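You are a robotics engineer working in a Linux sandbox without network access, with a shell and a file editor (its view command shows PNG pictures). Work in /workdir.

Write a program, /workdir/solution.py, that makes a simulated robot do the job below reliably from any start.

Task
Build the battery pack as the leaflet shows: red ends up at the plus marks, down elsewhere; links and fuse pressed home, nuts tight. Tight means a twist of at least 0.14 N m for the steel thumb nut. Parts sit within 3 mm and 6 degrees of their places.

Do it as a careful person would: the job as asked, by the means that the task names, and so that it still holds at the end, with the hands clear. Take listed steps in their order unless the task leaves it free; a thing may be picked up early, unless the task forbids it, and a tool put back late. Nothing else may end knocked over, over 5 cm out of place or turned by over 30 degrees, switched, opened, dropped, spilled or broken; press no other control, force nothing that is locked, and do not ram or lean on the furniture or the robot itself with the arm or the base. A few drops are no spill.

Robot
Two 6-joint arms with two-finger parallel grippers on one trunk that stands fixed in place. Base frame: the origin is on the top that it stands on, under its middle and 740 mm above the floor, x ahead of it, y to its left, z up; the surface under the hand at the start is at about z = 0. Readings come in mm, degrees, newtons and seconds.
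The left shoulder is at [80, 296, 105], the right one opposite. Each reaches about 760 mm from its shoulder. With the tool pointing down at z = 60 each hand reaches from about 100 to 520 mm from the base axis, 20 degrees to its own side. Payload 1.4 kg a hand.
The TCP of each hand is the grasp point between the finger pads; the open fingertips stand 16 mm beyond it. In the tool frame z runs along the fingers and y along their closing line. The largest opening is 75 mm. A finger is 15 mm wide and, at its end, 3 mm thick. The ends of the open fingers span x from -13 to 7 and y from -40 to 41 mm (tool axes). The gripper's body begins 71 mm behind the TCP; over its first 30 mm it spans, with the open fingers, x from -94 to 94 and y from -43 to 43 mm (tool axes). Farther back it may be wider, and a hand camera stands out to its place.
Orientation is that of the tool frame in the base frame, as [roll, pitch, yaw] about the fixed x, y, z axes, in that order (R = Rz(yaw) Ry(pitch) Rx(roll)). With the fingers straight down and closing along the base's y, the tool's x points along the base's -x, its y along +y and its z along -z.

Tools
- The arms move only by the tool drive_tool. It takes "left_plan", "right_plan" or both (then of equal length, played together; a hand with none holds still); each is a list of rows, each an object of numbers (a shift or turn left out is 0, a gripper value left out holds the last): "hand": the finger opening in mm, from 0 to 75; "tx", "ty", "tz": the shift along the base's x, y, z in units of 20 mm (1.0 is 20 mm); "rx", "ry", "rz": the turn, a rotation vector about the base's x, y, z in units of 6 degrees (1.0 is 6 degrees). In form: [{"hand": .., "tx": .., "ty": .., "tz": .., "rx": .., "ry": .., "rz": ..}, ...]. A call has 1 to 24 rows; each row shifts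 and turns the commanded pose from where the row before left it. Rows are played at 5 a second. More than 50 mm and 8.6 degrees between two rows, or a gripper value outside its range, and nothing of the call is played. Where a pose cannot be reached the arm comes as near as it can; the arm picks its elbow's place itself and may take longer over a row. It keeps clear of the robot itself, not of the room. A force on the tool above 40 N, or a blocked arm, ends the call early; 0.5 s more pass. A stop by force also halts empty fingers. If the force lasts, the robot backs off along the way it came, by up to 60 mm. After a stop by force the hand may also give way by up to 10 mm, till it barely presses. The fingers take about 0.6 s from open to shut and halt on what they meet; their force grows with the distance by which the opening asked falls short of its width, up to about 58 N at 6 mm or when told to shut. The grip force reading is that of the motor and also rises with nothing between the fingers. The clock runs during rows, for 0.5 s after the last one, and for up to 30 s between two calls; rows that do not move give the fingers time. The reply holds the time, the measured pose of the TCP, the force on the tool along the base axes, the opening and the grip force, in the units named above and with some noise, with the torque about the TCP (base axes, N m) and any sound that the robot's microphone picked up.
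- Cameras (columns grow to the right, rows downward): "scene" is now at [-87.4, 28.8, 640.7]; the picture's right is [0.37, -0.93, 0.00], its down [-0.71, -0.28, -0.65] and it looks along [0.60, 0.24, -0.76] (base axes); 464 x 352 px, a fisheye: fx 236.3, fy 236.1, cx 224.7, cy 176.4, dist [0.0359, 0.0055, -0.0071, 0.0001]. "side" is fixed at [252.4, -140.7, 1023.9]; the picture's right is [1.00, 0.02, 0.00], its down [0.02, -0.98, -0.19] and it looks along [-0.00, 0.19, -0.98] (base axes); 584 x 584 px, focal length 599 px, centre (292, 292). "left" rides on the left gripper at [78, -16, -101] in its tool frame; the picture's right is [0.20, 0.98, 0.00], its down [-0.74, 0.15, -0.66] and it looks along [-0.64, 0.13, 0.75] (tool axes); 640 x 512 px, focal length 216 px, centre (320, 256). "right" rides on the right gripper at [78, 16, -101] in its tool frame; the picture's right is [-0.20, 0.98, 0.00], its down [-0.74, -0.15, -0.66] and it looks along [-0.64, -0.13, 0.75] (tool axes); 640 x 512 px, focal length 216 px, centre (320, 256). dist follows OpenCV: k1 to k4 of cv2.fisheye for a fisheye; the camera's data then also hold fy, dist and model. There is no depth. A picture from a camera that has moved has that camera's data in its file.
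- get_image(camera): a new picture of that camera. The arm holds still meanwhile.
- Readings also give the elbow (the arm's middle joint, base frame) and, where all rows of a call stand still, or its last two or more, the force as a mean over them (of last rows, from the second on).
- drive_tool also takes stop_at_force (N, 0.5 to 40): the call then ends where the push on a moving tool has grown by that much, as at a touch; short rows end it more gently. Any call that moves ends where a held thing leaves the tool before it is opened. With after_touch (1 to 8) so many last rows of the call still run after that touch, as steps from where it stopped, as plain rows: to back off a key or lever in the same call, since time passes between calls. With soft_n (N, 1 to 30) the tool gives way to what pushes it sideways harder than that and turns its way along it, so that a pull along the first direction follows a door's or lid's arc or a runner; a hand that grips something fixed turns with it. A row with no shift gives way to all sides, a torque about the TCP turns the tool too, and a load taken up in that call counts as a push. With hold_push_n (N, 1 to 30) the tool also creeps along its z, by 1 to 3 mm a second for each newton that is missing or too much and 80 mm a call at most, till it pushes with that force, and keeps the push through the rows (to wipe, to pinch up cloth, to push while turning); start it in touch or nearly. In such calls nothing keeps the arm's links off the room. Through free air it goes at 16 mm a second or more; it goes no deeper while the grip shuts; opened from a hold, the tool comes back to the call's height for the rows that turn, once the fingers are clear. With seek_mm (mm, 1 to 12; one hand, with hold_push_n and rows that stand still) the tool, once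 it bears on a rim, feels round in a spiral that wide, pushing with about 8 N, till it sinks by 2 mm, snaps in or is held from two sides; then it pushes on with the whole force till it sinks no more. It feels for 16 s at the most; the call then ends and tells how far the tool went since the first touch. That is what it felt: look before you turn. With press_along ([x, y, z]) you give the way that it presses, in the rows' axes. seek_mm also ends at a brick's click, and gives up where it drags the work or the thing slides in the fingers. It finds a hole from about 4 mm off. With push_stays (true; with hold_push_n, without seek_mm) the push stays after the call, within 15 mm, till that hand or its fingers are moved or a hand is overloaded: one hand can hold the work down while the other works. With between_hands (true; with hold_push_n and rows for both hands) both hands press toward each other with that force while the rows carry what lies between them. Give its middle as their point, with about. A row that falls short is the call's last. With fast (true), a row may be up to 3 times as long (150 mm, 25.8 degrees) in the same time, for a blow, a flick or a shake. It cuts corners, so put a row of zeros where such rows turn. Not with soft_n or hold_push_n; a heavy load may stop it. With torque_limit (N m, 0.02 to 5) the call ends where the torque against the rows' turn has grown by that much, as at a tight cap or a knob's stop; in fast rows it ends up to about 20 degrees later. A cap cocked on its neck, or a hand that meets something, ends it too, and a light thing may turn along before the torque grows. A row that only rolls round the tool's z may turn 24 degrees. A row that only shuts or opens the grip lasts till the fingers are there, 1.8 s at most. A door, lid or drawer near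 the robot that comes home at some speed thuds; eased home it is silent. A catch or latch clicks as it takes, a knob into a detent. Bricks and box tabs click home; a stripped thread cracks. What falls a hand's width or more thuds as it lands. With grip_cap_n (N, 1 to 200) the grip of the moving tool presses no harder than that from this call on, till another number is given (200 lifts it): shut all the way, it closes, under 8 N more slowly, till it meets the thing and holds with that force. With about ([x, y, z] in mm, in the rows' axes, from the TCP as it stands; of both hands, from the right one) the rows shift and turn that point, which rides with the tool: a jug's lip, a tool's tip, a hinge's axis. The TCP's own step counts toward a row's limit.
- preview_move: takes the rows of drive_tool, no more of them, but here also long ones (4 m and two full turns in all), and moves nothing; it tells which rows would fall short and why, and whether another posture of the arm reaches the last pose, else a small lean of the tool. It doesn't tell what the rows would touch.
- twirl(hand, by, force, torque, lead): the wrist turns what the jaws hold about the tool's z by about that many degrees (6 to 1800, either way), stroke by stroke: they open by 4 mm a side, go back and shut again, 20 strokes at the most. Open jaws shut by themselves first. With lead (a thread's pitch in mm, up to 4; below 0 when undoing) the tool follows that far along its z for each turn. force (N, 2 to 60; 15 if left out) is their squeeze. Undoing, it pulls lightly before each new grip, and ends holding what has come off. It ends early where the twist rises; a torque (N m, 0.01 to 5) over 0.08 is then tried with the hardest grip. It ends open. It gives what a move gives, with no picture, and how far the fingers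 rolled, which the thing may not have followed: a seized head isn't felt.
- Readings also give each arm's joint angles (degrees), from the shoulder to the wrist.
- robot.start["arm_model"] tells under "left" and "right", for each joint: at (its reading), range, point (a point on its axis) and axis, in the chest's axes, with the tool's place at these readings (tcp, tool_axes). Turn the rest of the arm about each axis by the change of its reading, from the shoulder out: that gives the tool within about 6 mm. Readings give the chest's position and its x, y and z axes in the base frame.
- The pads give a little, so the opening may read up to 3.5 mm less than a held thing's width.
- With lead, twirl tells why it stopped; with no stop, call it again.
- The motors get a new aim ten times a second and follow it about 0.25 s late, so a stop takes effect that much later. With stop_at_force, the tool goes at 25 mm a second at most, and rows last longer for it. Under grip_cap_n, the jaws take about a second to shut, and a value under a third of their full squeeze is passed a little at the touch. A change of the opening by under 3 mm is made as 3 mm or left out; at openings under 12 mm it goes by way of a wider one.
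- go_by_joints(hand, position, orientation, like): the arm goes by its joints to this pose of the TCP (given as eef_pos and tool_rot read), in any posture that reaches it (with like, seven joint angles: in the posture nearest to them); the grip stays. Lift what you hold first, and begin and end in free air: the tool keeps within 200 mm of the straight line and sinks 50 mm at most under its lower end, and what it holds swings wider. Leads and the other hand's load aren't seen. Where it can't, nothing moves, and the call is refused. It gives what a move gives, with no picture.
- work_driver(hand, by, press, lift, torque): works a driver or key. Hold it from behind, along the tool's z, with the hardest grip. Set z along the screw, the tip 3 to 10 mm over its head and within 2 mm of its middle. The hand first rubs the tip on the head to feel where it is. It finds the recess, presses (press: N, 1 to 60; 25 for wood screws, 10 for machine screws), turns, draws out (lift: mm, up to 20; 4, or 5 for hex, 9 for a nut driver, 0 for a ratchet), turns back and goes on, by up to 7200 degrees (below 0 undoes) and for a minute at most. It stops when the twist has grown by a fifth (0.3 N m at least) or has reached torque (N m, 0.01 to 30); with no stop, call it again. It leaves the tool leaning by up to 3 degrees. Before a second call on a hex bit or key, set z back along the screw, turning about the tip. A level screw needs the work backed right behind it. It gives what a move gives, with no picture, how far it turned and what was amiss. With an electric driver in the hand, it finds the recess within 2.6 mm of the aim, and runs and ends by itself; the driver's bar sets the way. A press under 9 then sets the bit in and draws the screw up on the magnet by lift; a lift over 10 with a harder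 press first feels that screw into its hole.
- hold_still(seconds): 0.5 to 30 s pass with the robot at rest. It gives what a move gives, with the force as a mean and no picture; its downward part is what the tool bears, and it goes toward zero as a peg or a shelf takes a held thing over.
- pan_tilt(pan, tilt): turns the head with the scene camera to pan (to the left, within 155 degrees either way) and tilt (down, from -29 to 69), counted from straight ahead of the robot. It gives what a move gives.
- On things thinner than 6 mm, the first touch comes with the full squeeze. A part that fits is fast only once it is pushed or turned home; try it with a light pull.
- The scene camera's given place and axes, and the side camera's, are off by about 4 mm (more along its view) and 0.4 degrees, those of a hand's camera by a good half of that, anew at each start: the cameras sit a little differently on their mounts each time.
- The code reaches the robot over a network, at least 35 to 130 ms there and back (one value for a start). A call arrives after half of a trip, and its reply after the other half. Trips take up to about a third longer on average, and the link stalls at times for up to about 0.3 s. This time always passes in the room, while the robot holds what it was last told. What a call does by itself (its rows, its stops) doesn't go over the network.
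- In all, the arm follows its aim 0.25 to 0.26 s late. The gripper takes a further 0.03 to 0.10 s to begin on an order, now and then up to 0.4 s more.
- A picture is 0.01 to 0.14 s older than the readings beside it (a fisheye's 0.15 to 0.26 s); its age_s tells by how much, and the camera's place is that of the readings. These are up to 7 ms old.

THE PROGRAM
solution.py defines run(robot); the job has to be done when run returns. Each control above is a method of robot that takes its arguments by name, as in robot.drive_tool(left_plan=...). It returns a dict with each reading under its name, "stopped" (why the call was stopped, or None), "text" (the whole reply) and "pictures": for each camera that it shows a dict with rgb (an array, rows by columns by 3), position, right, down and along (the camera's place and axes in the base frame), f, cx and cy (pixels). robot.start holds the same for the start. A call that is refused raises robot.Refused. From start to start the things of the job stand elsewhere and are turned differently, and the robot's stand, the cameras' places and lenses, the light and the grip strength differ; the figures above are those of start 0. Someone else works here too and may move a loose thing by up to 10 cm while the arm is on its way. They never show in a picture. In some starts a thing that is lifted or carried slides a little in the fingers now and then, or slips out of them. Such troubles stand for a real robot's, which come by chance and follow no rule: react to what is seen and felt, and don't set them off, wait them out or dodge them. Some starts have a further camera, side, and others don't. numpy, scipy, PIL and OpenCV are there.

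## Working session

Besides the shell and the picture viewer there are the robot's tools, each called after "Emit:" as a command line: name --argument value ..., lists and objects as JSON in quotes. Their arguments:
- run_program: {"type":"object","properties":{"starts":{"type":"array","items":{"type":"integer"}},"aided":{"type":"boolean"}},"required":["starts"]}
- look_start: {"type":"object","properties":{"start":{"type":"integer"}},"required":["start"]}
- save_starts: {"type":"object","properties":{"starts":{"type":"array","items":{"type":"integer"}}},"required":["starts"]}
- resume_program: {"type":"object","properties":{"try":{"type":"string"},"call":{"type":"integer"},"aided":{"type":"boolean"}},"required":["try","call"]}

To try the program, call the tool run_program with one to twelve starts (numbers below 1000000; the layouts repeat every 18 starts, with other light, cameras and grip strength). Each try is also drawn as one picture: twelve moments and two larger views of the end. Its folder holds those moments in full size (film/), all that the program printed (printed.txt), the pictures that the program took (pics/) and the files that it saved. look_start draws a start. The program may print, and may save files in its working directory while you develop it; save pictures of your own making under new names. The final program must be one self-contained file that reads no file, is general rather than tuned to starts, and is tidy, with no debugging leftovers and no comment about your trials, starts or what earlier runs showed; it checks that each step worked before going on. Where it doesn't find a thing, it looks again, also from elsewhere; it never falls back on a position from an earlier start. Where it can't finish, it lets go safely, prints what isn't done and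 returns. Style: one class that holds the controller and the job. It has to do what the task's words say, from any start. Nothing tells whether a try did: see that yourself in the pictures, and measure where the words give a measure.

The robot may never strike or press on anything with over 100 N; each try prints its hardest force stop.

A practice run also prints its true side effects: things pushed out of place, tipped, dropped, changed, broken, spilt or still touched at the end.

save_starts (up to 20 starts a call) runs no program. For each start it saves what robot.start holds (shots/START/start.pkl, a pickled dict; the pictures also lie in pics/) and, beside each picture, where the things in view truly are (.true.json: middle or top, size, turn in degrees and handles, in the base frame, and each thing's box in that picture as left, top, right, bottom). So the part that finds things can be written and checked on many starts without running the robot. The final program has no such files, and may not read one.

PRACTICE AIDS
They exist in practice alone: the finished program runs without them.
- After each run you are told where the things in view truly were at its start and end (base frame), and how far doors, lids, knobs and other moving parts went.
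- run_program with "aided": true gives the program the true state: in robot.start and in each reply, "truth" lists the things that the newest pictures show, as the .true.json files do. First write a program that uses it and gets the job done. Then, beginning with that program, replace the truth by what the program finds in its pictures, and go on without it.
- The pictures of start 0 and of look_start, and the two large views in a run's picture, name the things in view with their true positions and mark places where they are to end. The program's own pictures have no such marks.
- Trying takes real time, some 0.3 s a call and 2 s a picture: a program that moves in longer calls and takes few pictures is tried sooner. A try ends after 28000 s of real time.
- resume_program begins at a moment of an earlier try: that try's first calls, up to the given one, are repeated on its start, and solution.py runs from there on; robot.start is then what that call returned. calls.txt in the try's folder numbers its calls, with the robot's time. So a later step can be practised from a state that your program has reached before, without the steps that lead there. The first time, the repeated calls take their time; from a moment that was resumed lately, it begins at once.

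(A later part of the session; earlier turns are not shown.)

View /workdir/runs/028_start85/film.png

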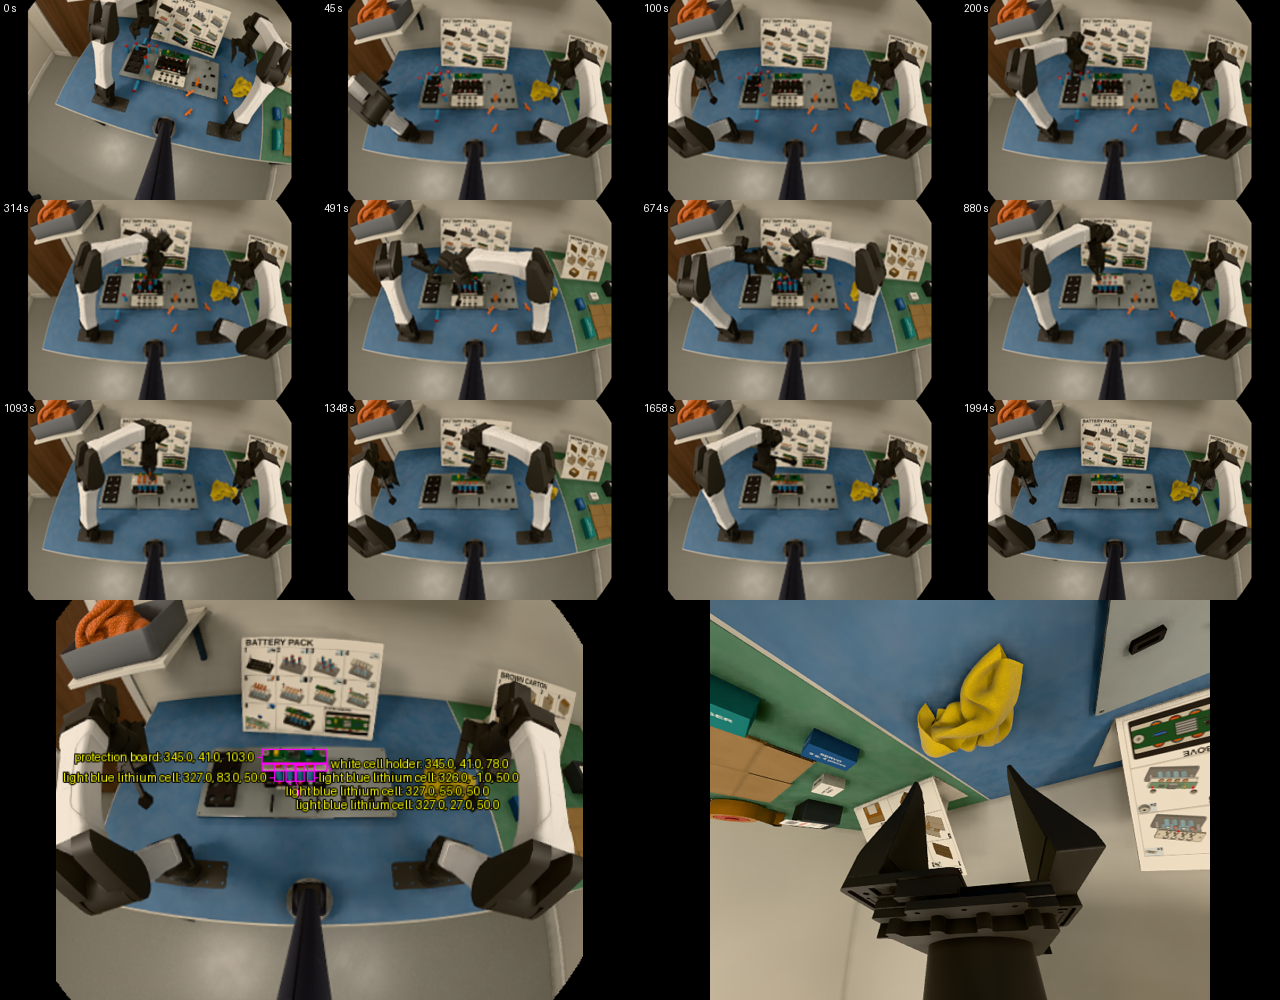

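```bash
cd /workdir && cp solution.py old/solution_028.py && cat src/e1_motion.py
```

```text
OUT_OF_REACH = "out of reach"


class Setback(Exception):
    """A step did not go as planned; the part is looked for and tried anew."""


class Lost(Setback):
    """A part is not where it was thought to be."""

    def __init__(self, part, reason):
        super().__init__(reason)
        self.part = part


class PackBuilder:
    """Drives both arms, keeps a model of the table and builds the pack."""

    def __init__(self, robot):
        self.robot = robot
        self.random = np.random.default_rng(1)
        self.world, self.snaps, self.watcher = shift(320), 0, None
        self.arms = {hand: SimpleNamespace(
            flaws=np.zeros(len(FLAW_SPREAD)), flaw_cover=np.diag(FLAW_SPREAD ** 2), sightings=[], nudge=None,
            gains=[], part=None, ahead=[]) for hand in HANDS}
        self.note(robot.start)
        for hand, arm in self.arms.items():
            arm.given_mount = inverse(arm.read) @ camera_frame(robot.start["pictures"][hand])
            arm.mount = arm.given_mount
        self.plus = PLUS_LAYOUT
        self.base = base_shape(self.plus)
        self.leaflet = shift(145) @ spin(y=14)
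        self.parts, self.stages, self.barred, self.relays, self.surveyed = [], [], [], {}, False

    # ------------------------------------------------------------ where the arms are

    def note(self, reply):
        """Takes the readings from a reply of the robot."""
        self.reply, self.snaps = reply, self.snaps + ("heard: snap" in reply["text"])
        for hand, arm in self.arms.items():
            rotation = Rotation.from_euler("xyz", reply[hand + "_tool_rot"], degrees=True).as_matrix()
            arm.read, arm.width = pose(reply[hand + "_eef_pos"], rotation), reply[hand + "_width"]
            arm.q = joints_for(hand, arm.read)
        return reply

    def nudge(self, hand, q):
        """What the last picture showed beyond the model of the arm; it fades as the arm moves on."""
        if self.arms[hand].nudge is None:
            return np.eye(4)
        there, miss = self.arms[hand].nudge
        return untwist(miss * np.exp(-np.sum((q - there) ** 2) / 35 ** 2))

    def tool(self, hand):
        """The true pose of the tool in the world."""
        arm = self.arms[hand]
        return inverse(self.world) @ flawed_chain(hand, arm.q, arm.flaws)[0] @ self.nudge(hand, arm.q)

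    def postures(self, hand, tools):
        """The joint readings at which the model of the arm has these tool poses."""
        flaws = self.arms[hand].flaws
        true = joints_for(hand, inverse(foot_flaw(hand, flaws)) @ self.world @ tools @ inverse(untwist(flaws[24:])))
        return true - joint_flaws(hand, true - joint_flaws(hand, true - flaws[:6], flaws), flaws)

    def aimed(self, hand, tool):
        """The joint readings for a tool pose, allowing for what the last picture showed."""
        return self.postures(hand, tool @ inverse(self.nudge(hand, self.postures(hand, tool))))

    def posture(self, hand, tool):
        q = self.aimed(hand, tool)
        if joint_room(q) < -2:
            raise Setback("the %s hand does not reach there" % hand)
        return q

    # ------------------------------------------------------------ what is in the way

    def landmarks(self):
        return [(form, np.eye(4)) for form in [self.base] + FIXTURE]

    def scenery(self):
        fixed = [(form, np.eye(4)) for form in [TABLE] + FITTINGS + ROOM]
        return fixed + [(LEAFLET, self.leaflet), (STAND, inverse(self.world))]

    def resting(self, but=None):
        """The parts that no hand holds."""
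        return [(part.form, part.frame) for part in self.parts if part is not but and part.hand is None]

    def obstacles(self, but=None):
        unseen = [] if self.surveyed else [(shape([box((-300, 200), 420, (0, 78), "mat", edges=False)]), np.eye(4))]
        return self.landmarks() + self.scenery() + self.resting(but) + unseen

    def balls(self, hand, q, width, load=None):
        """Balls that fill the arm at postures (n, 6), with a load of (shape, pose in the tool)."""
        tool, centres, lines = flawed_chain(hand, q, self.arms[hand].flaws)
        local, radii = gripper_balls(hand, round(width))
        if load is not None:
            points = load[0].points[::len(load[0].points) // 60 + 1]
            local, radii = np.vstack([local, apply(load[1], points)]), np.r_[radii, np.full(len(points), 1.5)]
        points = np.concatenate([apply(tool, local), arm_balls(centres, lines)[:, 2:]], 1)
        return apply(inverse(self.world), points), np.r_[radii, ARM_RADII[2:]]

    def load(self, hand):
        part = self.arms[hand].part
        return None if part is None else (part.form, part.in_hand)

    def gaps(self, hand, q, width, bodies):
        """Clearance of the arm with its load, at postures (n, 6), from the bodies and the other arm."""
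        other = self.arms[OTHER[hand]]
        centres, radii = self.balls(hand, q, width, self.load(hand))
        gaps = clearance(centres, radii, bodies)
        for posture in [other.q] + other.ahead:
            (theirs,), their_radii = self.balls(OTHER[hand], posture[None], other.width, self.load(OTHER[hand]))
            near = ball_gaps(centres[:, ::6], radii[::6], theirs[::3], their_radii[::3]) < 130
            gaps[near] = np.minimum(gaps[near], ball_gaps(centres[near], radii, theirs, their_radii))
        return gaps

    # ------------------------------------------------------------ moving

    def drive(self, hand, rows, **options):
        """Plays rows with one hand; returns why the robot stopped them, if it did."""
        reply = self.note(self.robot.drive_tool(**{hand + "_plan": rows}, **options))
        return reply["stopped"] or (OUT_OF_REACH if OUT_OF_REACH in reply["text"] else None)

    def rows_through(self, hand, postures, pace):
        """Rows that lead through these postures by at most pace mm each."""
        rows, last = [], self.arms[hand].read
        for goal in chain(hand, np.array(postures))[0]:
            step = np.r_[goal[:3, 3] - last[:3, 3], angles(goal[:3, :3] @ last[:3, :3].T)]
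            count = int(max(np.linalg.norm(step[:3]) / pace, np.linalg.norm(step[3:]) / min(8, pace / 2))) + 1
            rows += [dict(zip(("tx", "ty", "tz", "rx", "ry", "rz"), (step / count / np.repeat([20, 6], 3)).tolist()))
                     for _ in range(count)]
            last = goal
        return rows

    def follow(self, hand, postures, pace, width=None, **options):
        rows = self.rows_through(hand, postures, pace)
        if width is not None:
            rows[0]["hand"] = float(width)
        for first in range(0, len(rows), 24):
            stopped = self.drive(hand, rows[first:first + 24], **options)
            if stopped:
                return stopped
        return None

    def steps(self, hand, start, goal, pace):
        """Postures on the straight line of the joints, about pace mm apart."""
        tools = chain(hand, np.linspace(start, goal, 7))[0]
        moves = twist(inverse(tools[:-1]) @ tools[1:])
        length = 6 * max(np.linalg.norm(moves[:, :3], axis=1).max(), 4 * np.linalg.norm(moves[:, 3:], axis=1).max())
        return np.linspace(start, goal, int(length / pace) + 2)[1:]

    def route(self, hand, goal, width):
        """Postures to pass on a way to the goal that keeps clear of everything."""
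        start, bodies = self.arms[hand].q, self.obstacles()
        if goal is PARKED and not self.surveyed:
            bodies = [body for body in bodies if self.gaps(hand, start[None], width, [body])[0] > -12]
        ends = np.array([start, goal])
        end_gaps, end_places = self.gaps(hand, ends, width, bodies), chain(hand, ends)[0][:, :3, 3]
        end_rooms = joint_room(ends, width)

        def clear(q):
            away = np.linalg.norm(chain(hand, q)[0][:, None, :3, 3] - end_places, axis=2)
            needed = np.minimum(margin, (end_gaps - 1.5 + margin * away / 110).min(1))
            needed_room = np.minimum(margin / 2 - 1, (end_rooms - 0.5 + margin * away / 200).min(1))
            return (self.gaps(hand, q, width, bodies) >= needed) & (joint_room(q, width) >= needed_room)

        def length(a, b):
            return np.linalg.norm((a - b) * (1, 1, 0.8, 0.6, 0.6, 0.4), axis=-1)

        def onward(here):
            for k, node in enumerate(nodes):
                yield (length(here, node) + 3, 1.5 * length(node, goal), k or None,
                       lambda node=node: node if clear(self.steps(hand, here, node, 9)).all() else None)

        middle = (start + goal) / 2
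        lifts = [(0, -lift, bend * lift, tip * lift, 0, 0) for lift in (7, 15, 28) for bend, tip in ((0, 0), (-0.8, 1))]
        above = [joints_for(hand, moved(chain(hand, ends)[0], height * UP)) for height in (25, 60, 110)]
        for margin in (13, 9, 5):
            if clear(self.steps(hand, start, goal, 9)).all():
                return [goal]
            scatter = self.random.normal(size=(100, 6)) * (22, 20, 20, 25, 20, 25)
            nodes = np.vstack([q + lifts for q in (start, middle, goal)] + above + [
                PARKED, middle - (0, 20, 10, 0, 0, 0) + scatter[:60], start + scatter[60:80] / 2, goal + scatter[80:] / 2])
            nodes = nodes[joint_room(nodes) > 1]
            nodes = np.vstack([goal, nodes[clear(nodes)]])
            found = cheapest(start, onward, 300)
            if found is not None:
                return found[1]
        raise Setback("no clear way for the %s hand" % hand)

    def travel(self, hand, goal, width=None):
        """Takes the arm through free air to a posture, slowly where that is tight, setting the opening on the way."""
        arm, watcher, self.watcher = self.arms[hand], self.watcher, None
        if watcher == OTHER[hand]:
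            self.park(watcher)
        if width is None and np.abs(goal - arm.q).max() < 1:
            return
        for stride in (3, 1):
            widest, path = max(arm.width, width or 0), []
            stops = [arm.q] + self.route(hand, goal, widest)
            for start, end in zip(stops, stops[1:]):
                steps = self.steps(hand, start, end, 12)
                tight = self.gaps(hand, steps, widest, self.obstacles()) < 12
                path += [*steps[tight | (np.arange(len(steps))[::-1] % stride == 0)], end]
            stopped = self.follow(hand, path, 45, width)
            if stopped in (None, OUT_OF_REACH) and np.abs(goal - arm.q).max() < 5:
                return
        raise Setback("the %s hand did not get through: %s" % (hand, stopped))

    def slide(self, hand, tool, pace=10, **options):
        """Moves the tool along a straight line; returns why it was stopped, if it was."""
        start = self.tool(hand)
        count = int(apart(start, tool)[0] / 25) + 1
        path = [self.posture(hand, between(start, tool, (k + 1) / count)) for k in range(count)]
        return self.follow(hand, path, pace, **options)

    def press(self, hand, force, rows=8, **options):
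        """Pushes straight down with this force, and eases off."""
        tool = self.tool(hand)
        ends = chain(hand, self.postures(hand, np.array([tool, moved(tool, -5 * UP)])))[0][:, :3, 3]
        way = unit(ends[1] - ends[0]).tolist()
        self.drive(hand, [{}] * rows, hold_push_n=force, press_along=way, **options)
        if force > 6:
            self.drive(hand, [{}] * 4, hold_push_n=3, press_along=way)

    def settle(self, hand, tool, across=0.5, along=1.0, point=(0, 0, TIP)):
        """Nudges the tool, against the friction of the joints, till a point of it is this near across and in height.

        Returns whether something is in the way.
        """
        before, strain, asked = np.inf, 0.0, self.tool(hand)[:3, 3]
        for _ in range(6):
            now = self.tool(hand)
            miss = apply(now, point) - apply(tool, point)
            size = np.linalg.norm(miss)
            if np.hypot(*miss[:2]) < across and abs(miss[2]) < along and apart(now, tool)[1] < 0.4 + across / 2:
                break
            strain += size * (size > max(3, 0.75 * before))
            if strain > 9:
                self.slide(hand, moved(now, now[:3, 3] - asked))
                return True
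            aim = between(now, tool, 1 if size > 2.5 else 0.65)
            if self.slide(hand, aim):
                return apart(self.tool(hand), tool)[0] > 2 * across + 1
            before, asked = size, asked + aim[:3, 3] - now[:3, 3]
        return False

    def park(self, hand):
        if np.abs(self.arms[hand].q - PARKED).max() > 4:
            self.travel(hand, PARKED)
```

```bash
cd /workdir && cat src/e4_handle.py
```

```text
    # ------------------------------------------------------------ keeping track of parts

    def fit_to(self, part, frame, doubts, views):
        return refit(part.kind, frame, doubts, views, self.landmarks() + self.scenery() + self.resting(part), self.random)

    def standing(self, part, frame, views):
        """The fit of a part that should stand at a pose in the pack; it also tells whether it does, or clearly does not."""
        found = self.fit_to(part, frame, [level_doubt(frame, 0.5, 1, 1, 1), level_doubt(frame, 0.6, 5, 3, 2)], views)
        near = apart(found.frame, frame)[0] < 3.5
        found.right, found.wrong = near and found.good and found.score > 0.5, found.absent or found.good and not near
        return found

    def sight(self, part, view):
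        """Fits a part anew to a fresh view of an empty hand; returns how it moved, or None if it is not there."""
        frame, level = part.frame, (0.25, 0.25) if part.flat else (0.8, 2)
        doubts = [doubt(slack / 2, slack / 3) if part.hand else level_doubt(frame, slack, *level, 2 * slack) for slack in (1.5, 5)]
        found = self.fit_to(part, frame, doubts, [view])
        if found.good:
            part.frame = found.frame
        elif found.absent and not part.hand:
            return None
        return part.frame @ inverse(frame)

    def follow_load(self, hand, views, slack):
        """Fits the part in a hand to views, and notes if it may have slid between the pads by more than the slack."""
        part, tool = self.arms[hand].part, self.tool(hand)
        doubts = [carry_cover(doubt(slide, 0.2, slide, 0.3, 2 * slide, 0.3), pose(-PAD_MIDDLE) @ part.in_hand)
                  for slide in (slack, 3.5, 11)]
        found = self.fit_to(part, tool @ part.in_hand, doubts, views)
        part.slid = not found.good or len(views) == 1 and (part.slid or found.far)
        if found.good:
            part.in_hand = inverse(tool) @ found.frame

    def check_hold(self, hand):
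        """Raises a setback if the hand has lost its part."""
        arm = self.arms[hand]
        part = arm.part
        if not holds(arm.width, part.grip):
            part.frame, part.hand, arm.part = self.tool(hand) @ part.in_hand, None, None
            raise Lost(part, "the %s is not in the %s hand" % (part.kind, hand))

    def look_with_load(self, hand, slack=0.2):
        """Sees where a hand and its part are; with the other hand's camera too, if that one watches."""
        self.check_hold(hand)
        views = [self.look(each) for each in (hand, OTHER[hand]) if each in (hand, self.watcher)]
        self.follow_load(hand, [view for view in views if view.sure or view.hand == hand], slack)

    def watch(self, hand, frame):
        """Lets the other hand watch, from another side, how the part in a hand goes down to a pose."""
        arm, tool = self.arms[hand], self.tool(hand)
        point = apply(tool @ arm.part.in_hand, lower_end(arm.part.form, frame))
        arm.ahead = [self.aimed(hand, self.tool_over(hand, frame, height)) for height in (0, HOVER / 2, HOVER)]
        with contextlib.suppress(Setback):
            if self.look_at(OTHER[hand], point, 160, [unit((tool @ arm.mount)[:3, 3] - point), -tool[:3, 2]]):
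                self.watcher = OTHER[hand]
        arm.ahead = []
        self.look_with_load(hand, 1.5)

    def close_views(self, point, count):
        views = []
        for hand in sorted(HANDS, key=lambda hand: abs(apply(self.world, point)[1] - ARM_FOOT[hand][1])):
            with contextlib.suppress(Setback):
                self.park(OTHER[hand])
                while len(views) < count:
                    view = self.look_at(hand, point, 150, [unit(view.frame[:3, 3] - point) for view in views])
                    if view is None:
                        break
                    views.append(view)
            if len(views) == count:
                break
        return views

    def missing(self):
        return [kind for kind in NEEDED if sum(part.kind == kind for part in self.parts) < NEEDED[kind]]

    def find_again(self, part, goals):
        """Looks for a part in the places that it may have slipped into, where it was, about there and everywhere."""
        point = apply(part.frame, middle_of(part.form))
        point[2] = min(point[2], 40 if distance_to(self.base, point[None] * (1, 1, 0))[0] > 15 else 100)
        views = self.close_views(point, 3)
        for goal in goals if part.kind not in FASTENED and views else ():
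            found = self.standing(part, goal.frame, views)
            if found.right and found.merit > 0.6:
                return self.assign(part, goal)
        self.parts, count = [other for other in self.parts if other is not part], len(self.parts)
        for more in (0, 8, 20):
            views += self.survey(more, point if more < 20 else None) if more else []
            self.detect(views, [part.kind])
            if len(self.parts) >= count:
                return

    # ------------------------------------------------------------ taking and leaving parts

    def set_width(self, hand, width):
        self.drive(hand, [{"hand": float(min(width, OPEN))}])

    def withdraw(self, hand, distance, way=UP):
        """Moves the tool straight away, as much of this distance as the arm reaches."""
        for share in (1, 0.6, 0.3):
            with contextlib.suppress(Setback):
                return self.slide(hand, moved(self.tool(hand), share * distance * way), 14)

    def close_in(self, hand, part, grip, planned, way):
        """Comes at a part from this side, aiming by the hand's camera, and shuts; returns its pose in the tool."""
        tool = planned
        self.travel(hand, self.posture(hand, moved(tool, HOVER * way)), min(OPEN, grip.width + PICK_GAP))
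        try:
            for distance in (14, 0, 0):
                change = self.sight(part, self.look(hand))
                if change is None:
                    raise Lost(part, "the %s is not where it was" % part.kind)
                tool = change @ tool
                if far_off(tool, planned):
                    raise Setback("the %s lies a little elsewhere" % part.kind)
                if distance:
                    self.settle(hand, moved(tool, HOVER * way), 2.0, 5.0 if way is UP else 2.0)
                if self.settle(hand, moved(tool, distance * way), *((1.2, 3.0 if way is UP else 1.2) if distance else (0.7, 0.7))):
                    raise Setback("the way to the %s is blocked" % part.kind)
            self.set_width(hand, 0)
            if not holds(self.arms[hand].width, grip):
                self.set_width(hand, grip.width + PICK_GAP)
                raise Lost(part, "the %s hand missed the %s" % (hand, part.kind))
        except Setback:
            self.withdraw(hand, HOVER - np.dot(self.tool(hand)[:3, 3] - tool[:3, 3], way), way)
            raise
        return untwist(twist(inverse(self.tool(hand)) @ tool) * IN_PADS) @ inverse(grip.tool)

    def pick(self, move):
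        hand, part = move.hand, move.part
        self.park(OTHER[hand])
        part.in_hand = self.close_in(hand, part, move.grip, move.tool, UP)
        self.arms[hand].part, part.hand, part.grip, part.slid = part, hand, move.grip, not part.flat
        self.look_with_load(hand, 0.7)
        self.withdraw(hand, HOVER)
        self.look_with_load(hand, 0.5)

    def carry(self, hand, tool, frame=None):
        """Takes a loaded hand to a tool pose. If its part is to go down to a pose from there, it is watched as needed."""
        part = self.arms[hand].part
        planned = part.in_hand
        self.travel(hand, self.posture(hand, tool))
        self.look_with_load(hand)
        if frame is not None and (part.slid or part.kind == "fuse"):
            self.watch(hand, frame)
        if far_off(inverse(part.in_hand), inverse(planned)):
            raise Setback("the %s has slid in the %s hand" % (part.kind, hand))

    def hand_over(self, move):
        """Holds a part out in the air for the other hand, which takes it from another side."""
        giver, taker, part = move.hand, OTHER[move.hand], move.part
        self.carry(giver, move.tool)
        part.frame, part.regrips = self.tool(giver) @ part.in_hand, part.regrips + 1
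        tool = part.frame @ move.taking
        part.in_hand = self.close_in(taker, part, move.grip, tool, -tool[:3, 2])
        self.set_width(giver, part.grip.width + PICK_GAP)
        self.arms[giver].part, self.arms[taker].part, part.hand, part.grip = None, part, taker, move.grip
        self.withdraw(giver, HOVER, -self.tool(giver)[:3, 2])
        self.park(giver)
        self.look_with_load(taker, 0.7)

    def let_go(self, hand, gap):
        arm = self.arms[hand]
        part = arm.part
        part.frame, part.hand, arm.part = self.tool(hand) @ part.in_hand, None, None
        self.set_width(hand, part.grip.width + gap)
        self.withdraw(hand, HOVER)

    def tool_over(self, hand, frame, height):
        """The pose of the tool that holds its part this high over a pose."""
        return moved(frame @ inverse(self.arms[hand].part.in_hand), height * UP)

    def load_miss(self, hand, frame):
        """How far the lowest end of the part in a hand is from where it is at this pose."""
        part = self.arms[hand].part
        end = lower_end(part.form, frame)
        return apply(self.tool(hand) @ part.in_hand, end) - apply(frame, end)

    def line_up(self, hand, frame, height, across):
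        """Brings the part in a hand this high over a pose and this near across; returns whether nothing hindered that."""
        part = self.arms[hand].part
        first = part.in_hand
        for _ in range(4):
            end = apply(part.in_hand, lower_end(part.form, frame))
            blocked = self.settle(hand, self.tool_over(hand, frame, height), across, 1.0, end)
            self.look_with_load(hand)
            miss = self.load_miss(hand, frame)
            if np.hypot(*miss[:2]) < 1.3 * across and abs(miss[2] - height) < 1.6:
                break
            if blocked or far_off(inverse(part.in_hand), inverse(first)):
                return False
        return True

    def bring_over(self, hand, frame, height):
        self.park(OTHER[hand])
        self.carry(hand, self.tool_over(hand, frame, height), frame)

    def put_down(self, move):
        """Leaves the part in a hand on the table, to be gripped anew."""
        hand, part = move.hand, move.part
        frame = moved(move.tool @ part.in_hand, -DROP * UP)
        self.bring_over(hand, frame, HOVER + DROP)
        if not self.line_up(hand, frame, 5, 2.0) and move.rest is not None:
            self.withdraw(hand, HOVER)
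            part.misjudged = True
            raise Setback("the %s cannot be put down so" % part.kind)
        self.slide(hand, self.tool_over(hand, frame, max(-1.0, self.load_miss(hand, frame)[2] - 8)), 3)
        self.let_go(hand, PICK_GAP)
        part.frame, part.flat, part.regrips = frame if move.rest is None else move.rest, True, part.regrips + 1
        if move.rest is None or self.sight(part, self.look(hand)) is None:
            raise Lost(part, "the %s did not stay as it was put" % part.kind)

    # ------------------------------------------------------------ fitting parts into the pack

    def push(self, hand, frame, force, rows=8, **options):
        """Pushes the part in a hand straight down with this force; returns its height over its place then."""
        self.press(hand, force, rows, **options)
        self.look_with_load(hand)
        return self.load_miss(hand, frame)[2]

    def sink(self, hand, frame, height):
        """Lowers the part in a hand toward this height over its place; returns the height that it has then."""
        self.slide(hand, self.tool_over(hand, frame, height), 3)
        self.look_with_load(hand)
        return self.load_miss(hand, frame)[2]

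    def enter(self, hand, frame, fitting, reach):
        """Gets the part in a hand past the rim of its place, feeling this far round; returns whether it did."""
        kind, inside = self.arms[hand].part.kind, fitting.entry - fitting.bite
        if not self.line_up(hand, frame, fitting.entry + 2.5, 0.4):
            return False
        height = self.sink(hand, frame, fitting.entry - 4.5)
        if height > inside and kind in LATCHED:
            height = self.push(hand, frame, fitting.pushes[0])
        if height > inside and not self.snaps:
            height = self.push(hand, frame, fitting.pushes[0], 2, seek_mm=reach)
            height -= (fitting.bite - 1.1) * (np.hypot(*self.load_miss(hand, frame)[:2]) < 1.2)
        return height <= inside

    def press_home(self, hand, frame, fitting):
        """Takes the part in a hand from inside its rim down to its place; returns whether it may be let go there."""
        part = self.arms[hand].part
        latched, height = part.kind in LATCHED, self.load_miss(hand, frame)[2]
        while height > 6 and not latched:
            aim = max(height - 11, 2)
            height = self.sink(hand, frame, aim)
            if height > aim + 3:
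                break
        for force in fitting.pushes:
            if self.snaps:
                break
            height = self.push(hand, frame, force)
            if height < 1.5 and not latched:
                break
        upright = (self.tool(hand) @ part.in_hand)[:3, 2] @ frame[:3, 2] > 0.96
        return upright and (latched or height < 4.5)

    def snap_home(self, hand, part, frame):
        """Presses with the shut fingertips on a part that stands in its place; returns whether it snaps home."""
        top, rotation = frame[:3, 3] + part.form.most[2] * UP, self.tool(hand)[:3, :3]
        tool = pose(top - rotation @ FINGERTIP, rotation)
        self.set_width(hand, 0)
        with contextlib.suppress(Setback):
            for _ in range(2):
                for height in (12, 7):
                    self.settle(hand, moved(tool, height * UP), 0.5, 1.0, FINGERTIP)
                    self.look(hand)
                self.slide(hand, tool, 3)
                self.press(hand, 30, 12)
                self.withdraw(hand, HOVER)
                if self.snaps:
                    break
        return self.snaps > 0

    def fit_in(self, move):
        """Feels the part in a hand into its place, presses or turns it home and lets go."""
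        hand, part, fitting = move.hand, move.part, FITS[move.part.kind]
        frame = move.tool @ part.in_hand
        for reach in (2.5, 3.5, 5):
            self.bring_over(hand, frame, fitting.rise)
            self.snaps = 0
            inside = self.enter(hand, frame, fitting, reach)
            if inside and (part.kind == "nut" or self.press_home(hand, frame, fitting)) or self.snaps:
                break
            self.withdraw(hand, fitting.rise - self.load_miss(hand, frame)[2])
            part.slid = True
        else:
            part.misjudged = True
            raise Setback("the %s does not go into its place" % part.kind)
        firm = self.tighten(hand, frame) if part.kind == "nut" else self.snaps > 0
        self.let_go(hand, RELEASE_GAP)
        found = self.standing(part, frame, [self.look(hand)])
        if part.kind in LATCHED and not firm and not found.absent:
            firm = self.snap_home(hand, part, frame)
            found = self.standing(part, frame, [self.look(hand)])
        if not firm and (not found.right if part.kind in FASTENED else found.wrong):
            raise Lost(part, "the %s does not sit in its place" % part.kind)
        self.assign(part, move.goal, firm or part.kind not in FASTENED)

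    def assign(self, part, goal, done=True):
        part.frame, part.place, goal.part, goal.done = goal.frame, goal, part, done

    def roll_range(self, hand, frame, tool):
        """The rolls about a stud, from the most to the least, that the tool can make from this pose on a nut."""
        part, rolls = self.arms[hand].part, 7.5 * np.arange(-32, 33)
        tools = frame @ [spin(z=roll) for roll in rolls] @ inverse(frame) @ tool
        good = joint_room(self.postures(hand, moved(tools, 5 * UP))) > 1.5
        centres, radii = self.balls(hand, self.postures(hand, tools), part.grip.width + PICK_GAP)
        good &= clearance(centres, radii + 6 * (radii > 12), self.obstacles(part)) > 0.5
        ends = np.r_[-1, np.flatnonzero(~good & (rolls != 0)), len(rolls)]
        return rolls[ends[ends < 32].max() + 1:ends[ends > 32].min()][::-1]

    def roll(self, hand, frame, tool, rolls, pace=16, **options):
        """Turns the tool about a stud through these rolls; returns why it was stopped, if it was."""
        path = [self.aimed(hand, frame @ spin(z=roll) @ inverse(frame) @ tool) for roll in rolls]
        return self.follow(hand, path, pace, **options) if path else None

    def tighten(self, hand, frame):
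        """Runs the nut in a hand down its stud, stroke by stroke; returns whether it is tight.

        Where a stroke ends on the torque, a slow one with a fresh grip and more torque has to end so too.
        """
        part, height, snug, stops = self.arms[hand].part, self.load_miss(hand, frame)[2], False, 0
        grip, tool = frame @ part.grip.usual, moved(self.tool(hand), -0.7 * UP)
        rolls = self.roll_range(hand, frame, grip)

        def rolled():
            return rolls.mean() + angles(self.tool(hand)[:3, :3] @ (turn(rolls.mean() * UP) @ grip[:3, :3]).T)[2]

        stroke = rolls[rolls < 0]
        for _ in range(50):
            start = rolled()
            stopped = self.roll(hand, frame, tool, stroke, 4 if snug else 16, torque_limit=TIGHT if snug else SNUG)
            height -= (start - rolled()) * PITCH / 360
            twisted = "torque" in (stopped or "")
            stops += twisted
            if twisted and height > 3:
                start, twisted = rolled(), False
                self.roll(hand, frame, tool, rolls[rolls > start][::-1])
                height += (rolled() - start) * PITCH / 360
            if twisted and snug or stops > 4 or height < -4:
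                return twisted
            self.set_width(hand, part.grip.width + PICK_GAP)
            tool, snug = moved(grip, max(0, height) * UP), twisted
            self.roll(hand, frame, tool, rolls[rolls > rolled()][::-1])
            self.look(hand)
            with contextlib.suppress(Setback):
                self.settle(hand, frame @ spin(z=rolls[0]) @ inverse(frame) @ tool, 0.8, 0.8)
            self.set_width(hand, 0)
            self.check_hold(hand)
            stroke = rolls[1:7 if snug else None]
        return False
```

```bash
cd /workdir && cat src/e2_look.py src/e3_plan.py
```

```text
    # ------------------------------------------------------------ taking pictures

    def find_fixture(self):
        """Finds the fixture with the head's camera; this sets the world frame."""
        for pan, tilt in ((0, 60), (-20, 55), (20, 55), (0, 45)):
            self.note(self.robot.pan_tilt(pan=pan, tilt=tilt))
            picture = self.robot.get_image(camera="scene")["pictures"]["scene"]
            found = fixture_in(make_view(picture, camera_frame(picture)), self.landmarks())
            if found.score > 0.35:
                self.world = found.frame
                return
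        raise Setback("the fixture is not in sight")

    def hand_bodies(self, hand):
        """A gripper and what it holds, as bodies in the world."""
        tool, part = self.tool(hand), self.arms[hand].part
        held = [] if part is None else [(part.form, tool @ part.in_hand)]
        return [(gripper_shape(round(self.arms[hand].width)), tool)] + held

    def look(self, hand):
        """Takes a picture and works out from the fixture in it where the hand truly is."""
        arm = self.arms[hand]
        reply = self.robot.get_image(camera=hand)
        picture, self.snaps = reply["pictures"][hand], self.snaps + ("heard: snap" in reply["text"])
        arm.read = camera_frame(picture) @ inverse(arm.given_mount)
        arm.q, arm.nudge = joints_for(hand, arm.read), None
        view = make_view(picture, np.eye(4))
        view.hand, view.gain = hand, np.median(arm.gains[-9:], axis=0) if arm.gains else np.full(3, 0.85)
        slopes = flaw_slopes(hand, arm.q[None], arm.flaws)[1][0]
        cover = slopes @ arm.flaw_cover @ slopes.T + doubt(0.8, 0.15)
        others = self.scenery() + self.resting() + self.hand_bodies(OTHER[hand])
        found = register(view, self.tool(hand), arm.mount, self.hand_bodies(hand), self.landmarks(), others, cover)
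        view.cover, view.sure = found.cover, found.sure
        if found.sure:
            arm.gains.append(view.gain)
            view.gain = steady_gain(view.gain, arm.gains)
            if found.usual:
                arm.sightings.append((arm.q, self.world @ found.frame, inverse(found.cover + doubt(0.35, 0.07))))
                arm.flaws, arm.flaw_cover = fit_flaws(hand, arm.sightings[-150:], arm.flaws)
            arm.nudge = arm.q, twist(inverse(self.tool(hand)) @ found.frame)
        view.tool, view.width = self.tool(hand), arm.width
        view.frame, view.own = view.tool @ arm.mount, [self.hand_bodies(each)[0] for each in HANDS]
        return view

    def viewpoint(self, hand, point, distance, unlike=(), width=OPEN):
        """A posture from which the camera sees the point, unlike the given directions; or None."""
        arm, cameras, ways = self.arms[hand], [], []
        aim = pose(rotation=axes(arm.mount[:3, :3].T @ (-0.3, 0, 1), (1, 0, 0)))
        for heading, lean, roll in itertools.product(range(0, 360, 30), (12, 30, 48, 66), range(0, 360, 30)):
            way = turn((0, 0, heading)) @ turn((0, lean, 0)) @ UP
            cameras.append(pose(point + distance * way, axes(-way, (1, 0, 0))) @ spin(z=roll))
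            ways.append(way)
        q, ways = self.postures(hand, np.array(cameras) @ inverse(arm.mount @ aim)), np.array(ways)
        cost = np.linalg.norm(q - arm.q, axis=1) / 60 + np.abs(q[:, 5]) / 60 + np.abs(q[:, 4] - 90) / 50 - 2 * ways[:, 2]
        for other in unlike:
            cost += 4 * np.exp(-np.sum((ways - other) ** 2, axis=1) / 0.45 ** 2)
        usable = (joint_room(q, width) > 4) & (trace(self.hand_bodies(OTHER[hand])[:1], point, ways)[2] < 0)
        order = [k for k in np.argsort(cost) if usable[k]]
        bodies = self.obstacles()
        for first in range(0, len(order), 20):
            some = order[first:first + 20]
            hidden = trace(bodies[:len(bodies) - (not self.surveyed)], point, ways[some])[0]
            good = (self.gaps(hand, q[some], width, bodies) > 15) & ((hidden > distance) | (hidden < 12))
            if good.any():
                return q[some[good.argmax()]]
        return None

    def look_at(self, hand, point, distance, unlike=()):
        """Goes to see a point, from farther off if need be; returns the view or None."""
        width = None if self.arms[hand].part or self.arms[hand].width > OPEN - 3 else OPEN
        for extra in (0, 50, 110, 190):
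            goal = self.viewpoint(hand, np.array(point, float), distance + extra, unlike, width or self.arms[hand].width)
            if goal is not None:
                self.travel(hand, goal, width)
                return self.look(hand)
        return None

    def outlooks(self, hand, spots):
        """Free postures of a hand over the table, and how well its camera sees each spot from them."""
        arm, other, count = self.arms[hand], self.arms[OTHER[hand]], 2500
        places = self.random.uniform((-290, -440, 105), (200, 440, 190), (count, 3))
        leans = self.random.normal(size=(count, 3)) * (17, 17, 0)
        tools = np.array([pose(at, turn(lean) @ turn((0, 180, 0)) @ turn((0, 0, self.random.uniform(-180, 180))))
                          for at, lean in zip(places, leans)])
        q, bodies = self.postures(hand, tools), self.obstacles()
        good = np.flatnonzero(joint_room(q, OPEN) > 4)[:300]
        good = good[self.gaps(hand, q[good], OPEN, bodies) > 15]
        balls, radii = self.balls(hand, q[good], OPEN)
        theirs, their_radii = self.balls(OTHER[hand], other.q[None], other.width)
        qualities, screens = [], self.scenery()[1:] + self.resting()
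        for tool, own in zip(tools[good], balls):
            camera = tool @ arm.mount
            ranges, rays = np.linalg.norm(spots - camera[:3, 3], axis=1), unit(spots - camera[:3, 3])
            local = rays @ camera[:3, :3]
            quality = np.clip((380 - ranges) / 170, 0, 1) * np.clip(-2.2 * rays[:, 2] - 0.7, 0, 1)
            quality *= (np.abs(local[:, :2]) < local[:, 2:] * (1.25, 1.0)).all(1)
            some = np.flatnonzero(quality)
            centres, sizes = np.vstack([own, theirs[0]]) - camera[:3, 3], np.r_[radii, their_radii] + 3
            along = rays[some] @ centres.T
            hidden = (along > sizes) & (along < ranges[some, None]) & ((centres ** 2).sum(1) - along ** 2 < sizes ** 2)
            quality[some] *= ~hidden.any(1) & (trace(screens, camera[:3, 3], rays[some])[0] > ranges[some] - 15)
            qualities.append(quality)
        return q[good], np.reshape(qualities, (len(good), len(spots)))

    def survey(self, count, about=None):
        """So many pictures that together show the workplace best, or the part of it about a point."""
        spots = grid((300, 21), (480, 33), 0) + (0, 0, 15)
        spots = spots[[self.free_place(spot + (0, 0, 110)) for spot in spots]]
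        if about is None:
            interest = 1 / (1 + (distance_to(FIXTURE[0], spots) / 150) ** 4)
        else:
            interest = np.exp(-np.sum((spots - about)[:, :2] ** 2, axis=1) / 130 ** 2)
        for hand in HANDS:
            self.park(hand)
        offers = {hand: self.outlooks(hand, spots) for hand in HANDS}
        chosen, seen, views = {hand: [] for hand in HANDS}, np.zeros(len(spots)), []
        for _ in range(count):
            gains = {hand: np.r_[offers[hand][1] @ (interest * 0.45 ** seen), 0] for hand in HANDS}
            hand = max(HANDS, key=lambda hand: gains[hand].max())
            if gains[hand].max() > 0:
                q, quality = (column[gains[hand].argmax()] for column in offers[hand])
                chosen[hand].append((q, quality @ (distance_to(self.base, spots) < 100)))
                seen += quality
                quality[:] = 0
        for hand, arm in self.arms.items():
            for width in itertools.islice(itertools.cycle((OPEN, 44, OPEN, 20)), len(chosen[hand])):
                costs = [np.linalg.norm(q - arm.q) - 20 * landmarks * (not arm.sightings) for q, landmarks in chosen[hand]]
                with contextlib.suppress(Setback):
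                    self.travel(hand, chosen[hand].pop(int(np.argmin(costs)))[0], OPEN if self.surveyed else width)
                    views.append(self.look(hand))
            self.park(hand)
        return views

    def calibrate(self, hand, views):
        """Finds from the fingers in these views how the camera truly sits on the gripper."""
        arm = self.arms[hand]
        views = [view for view in views if view.hand == hand]
        mount = fit_mount(views, moved(arm.mount, arm.flaws[24:27]))
        change, arm.mount, arm.nudge = arm.mount @ inverse(mount), mount, None
        arm.sightings = [(q, tool @ change, weight) for q, tool, weight in arm.sightings]
        arm.flaws, arm.flaw_cover = fit_flaws(hand, arm.sightings, arm.flaws)
        for view in views:
            view.own = [(form, frame @ change) for form, frame in view.own]
            view.gain = steady_gain(view.gain, arm.gains + [view.gain])

    def free_place(self, point):
        """Whether a loose part can be at this point: before the leaflet and inside nothing known."""
        local = apply(inverse(self.leaflet), point)
        behind = local[0] > 0 and abs(local[1]) < 215
        return not behind and clearance(point[None, None], np.zeros(1), self.obstacles())[0] > 0.8

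    def detect(self, views, kinds):
        """Adds the parts that are missing from the model and that these views show."""
        for kind in kinds:
            missing = NEEDED[kind] - sum(part.kind == kind for part in self.parts)
            if missing > 0:
                bodies = self.landmarks()[:1] + self.landmarks()[2:] + [(form, np.eye(4)) for form in FITTINGS] + self.resting()
                others = self.landmarks() + self.scenery() + self.resting()
                for fit in search(kind, views, bodies, others, self.free_place, missing, self.random):
                    self.parts.append(SimpleNamespace(kind=kind, form=SHAPES[kind], frame=fit.frame, flat=fit.flat,
                                                      score=fit.merit, hand=None, place=None, regrips=0, slid=False,
                                                      misjudged=False))

    # ------------------------------------------------------------ planning how to take and place a part

    def stances(self, kind, frames, ways, most_lean=62, most_skew=38):
        """Where either tool would be, within its reach, to hold a part at these poses in these ways."""
        tools = symmetries(kind)[:, None] @ np.array([way.approach for way in ways])
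        rises = frames[:, 2, :3] @ tools[:, :, :3, 1:3]
        turned, way, place = np.nonzero((rises[..., 1] < -np.cos(np.radians(most_lean)))
                                        & (np.abs(rises[..., 0]) < np.sin(np.radians(most_skew))))
        tools = frames[place] @ tools[turned, way]
        lean, skew = np.degrees(np.arccos(np.clip(-tools[:, 2, 2], -1, 1))), np.degrees(np.arcsin(tools[:, 2, 1]))
        cost = np.array([each.cost / 2 for each in ways])[way] + 0.6 * (lean / 45) ** 2 + (skew / 18) ** 2
        room = np.array([joint_room(joints_for(hand, self.world @ tools)) for hand in HANDS])
        gap = floor_gap(tools)
        hand, k = np.nonzero((room > 0) & (gap > 2))
        for barred in self.barred:
            cost += 1.5 * np.exp(-(((tools - barred)[:, :3] * (3, 3, 3, 0.05)) ** 2).sum((1, 2)))
        hold = hand * len(grips(kind)) + np.array([each.number for each in ways])[way[k]]
        return SimpleNamespace(place=place[k], hand=hand, way=way[k], tool=tools[k], hold=hold, leeway=np.zeros(len(k)),
                               cost=cost[k] + 4 / (room[hand, k] + 3) + 3 / gap[k])

    def tightness(self, stances, some, ways, gap, rise, part):
        """What it costs that the ways straight down to some stances are tight; infinite where they are blocked."""
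        floors = [(TABLE, np.eye(4)), (FIXTURE[0], np.eye(4))]
        bodies = [body for body in self.obstacles(part) if body[0] is not TABLE and body[0] is not FIXTURE[0]]
        costs, widths = np.full(len(some), np.inf), np.array([way.width for way in ways])[stances.way[some]]
        for side, width in set(zip(stances.hand[some], widths)):
            group = np.flatnonzero((stances.hand[some] == side) & (widths == width))
            hand, tools = HANDS[side], stances.tool[some[group]]
            q = np.array([self.postures(hand, moved(tools, height * UP)) for height in (0, rise / 4, rise / 2, rise)])
            room = joint_room(q, width + gap).min(0)
            least = np.where(room > 2, 6.0, room - 9)
            for level, opening in ((0, gap), (0, 0), (1, gap), (2, gap), (3, gap)):
                live = np.flatnonzero(least > 0.5)
                if len(live):
                    centres, radii = self.balls(hand, q[level, live], width + opening)
                    radii = radii + 3 * (radii > 12)
                    floor = clearance(centres, radii, floors if level == 0 else [], 1.0)
                    least[live] = np.min([least[live], clearance(centres, radii, bodies, 6.0), floor + 9 * (floor > 0.3)], axis=0)
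            good, stances.leeway[some[group]] = least > 0.5, least
            line = apply(tools[good], np.linspace((14, 0, -4), self.arms[hand].mount[:3, 3], 14))
            blind = clearance(line, np.full(14, 3.0), bodies, 1.0) < 0 if good.any() else 0
            costs[group[good]] = 1.5 / (least[good] + 0.5) + 3 / room[good] + 1.0 * blind
        return costs

    def open_stances(self, part, frames, ways, gap, rise, most_lean=62):
        found = self.stances(part.kind, frames, ways, most_lean)
        found.cost += self.tightness(found, np.arange(len(found.cost)), ways, gap, rise, part)
        return found

    def awkward_grips(self, part):
        """Grips for a part in a tight spot: the usual ones are jostled, and those with the most leeway live on."""
        ways = grips(part.kind)
        for scale in (1, 1, 0.5, 0.3):
            tries = ways + jostled(part.kind, ways, 400 if part.form.round.all() else 1500, scale, self.random)
            found = self.open_stances(part, squared_up(part.kind, part.frame)[None], tries, PICK_GAP, HOVER)
            ranked = [tries[k] for k in dict.fromkeys(found.way[np.argsort(np.minimum(found.cost, 50 - found.leeway))])]
            ways = [way for k, way in enumerate(ranked) if sum(each.number == way.number for each in ranked[:k]) < 5][:30] or ways
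        return ways

    def fitting_stances(self, part, frames, ways):
        """Open stances at goals. A hard push bends the wrist least at a small lean; a nut needs room to be turned."""
        fitting = FITS[part.kind]
        found = self.open_stances(part, frames, ways, RELEASE_GAP, fitting.rise, fitting.lean)
        found.cost += (fitting.pushes[0] / 21 * (found.tool[:, 2, 0] + 0.15) / 0.35) ** 2
        for side, hand in enumerate(HANDS * (part.kind == "nut")):
            own = found.hand == side
            room = joint_room(self.postures(hand, found.tool[own, None] @ [spin(z=roll) for roll in range(-120, 61, 30)]))
            found.cost[own] += (4 / (np.maximum(room, 0) + 2)).sum(1)
        return found

    def relay_stances(self, kind):
        if kind not in self.relays:
            self.relays[kind] = self.stances(kind, relay_poses(kind).frames, grips(kind), most_skew=7)
        return SimpleNamespace(**{**vars(self.relays[kind]), "cost": self.relays[kind].cost.copy()})

    def meeting(self, part, takers):
        """The move that best passes the part in a hand to the other, which takes one of these (cost, grip); or None."""
        giver, taker = part.hand, OTHER[part.hand]
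        giving, options = SimpleNamespace(tool=inverse(part.in_hand), width=part.grip.width), []
        for cost, way in takers:
            takings = symmetries(part.kind) @ way.tool
            options += zip(cost + passing_costs(giving, takings, way.width), itertools.repeat(way), takings)
        options = sorted((option for option in options if np.isfinite(option[0])), key=lambda option: option[0])[:60]
        if not options:
            return None
        count = 360000 // max(len(options), 5)
        tools, bodies = np.tile(np.eye(4), (count, 1, 1)), self.obstacles()
        tools[:, :3, :3] = Rotation.from_quat(self.random.normal(size=(count, 4))).as_matrix()
        tools[:, :3, 3] = self.random.uniform((-170, -230, 110), (70, 230, 240), (count, 3))
        tools = tools[joint_room(self.postures(giver, tools)) > 8]
        others = tools[:, None] @ part.in_hand @ [taking for _, _, taking in options]
        place, option = np.nonzero(joint_room(joints_for(taker, self.world @ others)) > 10)
        pairs, at = {giver: tools[place], taker: others[place, option]}, tools[place, :3, 3]
        cost = at[:, 2] / 150 + 30 / (distance_to(self.base, at * (1, 1, 0)) + 30) + np.array([each[0] for each in options])[option]
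        for hand, poses in pairs.items():
            local = apply(inverse(poses @ self.arms[hand].mount), grid((110, 4), (250, 7), 0))
            shown = (np.abs(local[..., :2]) < local[..., 2:] * (1.3, 1.0)).all(2).mean(1)
            cost += 2 * (1 - shown) ** 2 + 15 / np.maximum(joint_room(self.postures(hand, poses)), 1)
            cost[joint_room(self.postures(hand, poses @ shift(z=-HOVER)), OPEN) < 5] = np.inf
        for k in np.argsort(cost)[:min(150, np.isfinite(cost).sum())]:
            sets = [self.balls(hand, self.postures(hand, poses[k] @ [np.eye(4), shift(z=-HOVER)]), OPEN) for hand, poses in pairs.items()]
            apart_gaps = [ball_gaps(own[:, sizes > 12], sizes[sizes > 12], theirs[0, their_sizes > 12], their_sizes[their_sizes > 12])
                          for (own, sizes), (theirs, their_sizes) in (sets, sets[::-1])]
            if np.min(apart_gaps) > 10 and min(clearance(*balls, bodies).min() for balls in sets) > 15:
                total, way, taking = options[option[k]]
                return SimpleNamespace(act=self.hand_over, part=part, hand=giver, tool=pairs[giver][k], grip=way,
                                       taking=taking, cost=total)
        return None

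    def plan(self, parts, goals):
        """The next move on the cheapest way of one of these parts to one of the goals, or None.

        Where no one grip leads to a goal, a part is passed to the other hand at last, and before
        that put down and gripped anew, twice at most.
        """
        held, kind = parts[0] if parts[0].hand else None, parts[0].kind
        if held and held.misjudged:
            return self.shedding(held)
        ways, frames = grips(kind), np.array([goal.frame for goal in goals])
        ends = self.fitting_stances(parts[0], frames, ways)
        direct = least_by(ends.hold, ends.cost, 2 * len(ways)).reshape(2, -1)
        last, takers = direct.copy(), {hand: [] for hand in HANDS}
        for side, hand in enumerate(HANDS * (kind in PASSED)):
            for number in np.argsort(direct[side])[:min(8, np.isfinite(direct[side]).sum())]:
                takers[hand].append((direct[side, number], ways[number]))
                last[1 - side] = np.minimum(last[1 - side], direct[side, number] + costs_to_pass(kind, number))
        if held is None:
            awkward = (self.plan_relays([part], self.awkward_grips(part), last.ravel()) for part in parts)
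            return self.plan_relays(parts, ways, last.ravel()) or next(filter(None, awkward), None)
        own, moves = present_grip(held), []
        ends = self.fitting_stances(held, frames, own)
        for k in np.flatnonzero((ends.hand == HANDS.index(held.hand)) & np.isfinite(ends.cost)):
            moves.append(SimpleNamespace(act=self.fit_in, part=held, hand=held.hand, tool=ends.tool[k],
                                         goal=goals[ends.place[k]], cost=ends.cost[k] - held.regrips))
        if min((move.cost for move in moves), default=np.inf) > direct.min() + PASSING_COST:
            moves += [self.meeting(held, takers[OTHER[held.hand]]), self.plan_relays(parts, own, last.ravel())]
        return min(filter(None, moves), key=lambda move: move.cost, default=None) or self.shedding(held)

    def shedding(self, part):
        """The move that leaves the part in a hand on a free spot of the mat just as it hangs there, or None."""
        frames, reach = [], np.linalg.norm(part.form.most - part.form.least) / 2
        spots = grid((60, 7), (300, 21), 0) - (210, 0, -4)
        spots = spots[clearance(spots[:, None], np.array([reach]), self.landmarks() + self.scenery()[1:] + self.resting()) > 0]
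        for heading in (-60, 0, 60):
            frame = spin(z=heading) @ spin(y=175) @ part.in_hand
            height = DROP + max(TIP, -apply(frame, part.form.points)[:, 2].min())
            frames += [moved(frame, (x, y, height)) for x, y, _ in spots]
        found = self.open_stances(part, np.reshape(frames, (-1, 4, 4)), present_grip(part), PICK_GAP, HOVER)
        found.cost[found.hand != HANDS.index(part.hand)] = np.inf
        if not np.isfinite(found.cost).any():
            return None
        tool = found.tool[found.cost.argmin()]
        return SimpleNamespace(act=self.put_down, part=part, hand=part.hand, tool=tool, rest=None, cost=np.inf)

    def plan_relays(self, parts, own, last):
        """The cheapest pick of one of these parts or, for a part in a hand, the cheapest place to put it down.

        last is what it costs to bring the part to its goal from each hold without putting it down.
        """
        held, kind = parts[0] if parts[0].hand else None, parts[0].kind
        spots, relays = relay_poses(kind), self.relay_stances(kind)
        tables, tested = [(relays, grips(kind))], np.zeros(len(spots.falls), bool)
        if held:
            starts = [self.stances(kind, moved(spots.frames, DROP * UP), own, most_skew=7)]
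            starts[0].cost[starts[0].hand != HANDS.index(held.hand)] = np.inf
            tables.append((starts[0], own))
        else:
            starts = [self.open_stances(part, squared_up(kind, part.frame)[None], own, PICK_GAP, HOVER) for part in parts]
        tolls = RELAY_COST + (spots.falls != np.arange(len(tested)))
        for _ in range(200):
            # onward[n] is the cost from each hold to a goal by n relays; leaving[n] that from each relay pose.
            onward, leaving = [last], []
            for _ in range(2):
                leaving.append(least_by(relays.place, relays.cost + onward[-1][relays.hold], len(tested))[spots.falls] + tolls)
                onward.append(least_by(relays.hold, relays.cost + leaving[-1][relays.place], len(last)))
            totals = [start.cost + (np.array(leaving)[:, start.place] if held else np.array(onward)[:, start.hold]) for start in starts]
            best = int(np.argmin([total.min(initial=np.inf) for total in totals]))
            if not np.isfinite(totals[best].min(initial=np.inf)):
                return None
            left, k = np.unravel_index(totals[best].argmin(), totals[best].shape)
            start, stops = starts[best], []
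            hold = start.hold[k]
            for n in reversed(range(left + bool(held))):
                stop = start.place[k] if held and not stops else relays.place[
                    np.argmin(np.where(relays.hold == hold, relays.cost + leaving[n][relays.place], np.inf))]
                stops += [stop, spots.falls[stop]]
                hold = relays.hold[np.argmin(np.where(relays.place == stops[-1], relays.cost + onward[n][relays.hold], np.inf))]
            if tested[stops].all():
                return SimpleNamespace(act=self.put_down if held else self.pick, part=parts[best], hand=HANDS[start.hand[k]],
                                       tool=start.tool[k], grip=own[start.way[k]], cost=totals[best].min(),
                                       rest=spots.frames[stops[1]] if held else None)
            self.test_relay(parts[best], next(stop for stop in stops if not tested[stop]), tables, tested)
        return None

    def test_relay(self, part, stop, tables, tested):
        """Adds to the stances at a relay pose what the things about it cost."""
        bodies = self.resting(part) + self.scenery()[1:]
        points = apply(relay_poses(part.kind).frames[stop], part.form.points[::5])
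        free = clearance(points[None], np.zeros(len(points)), bodies)[0] > 14
        for stances, ways in tables:
            some = np.flatnonzero((stances.place == stop) & np.isfinite(stances.cost))
            stances.cost[some] += self.tightness(stances, some, ways, PICK_GAP, HOVER, part) - 0.4 if free else np.inf
        tested[stop] = True
```

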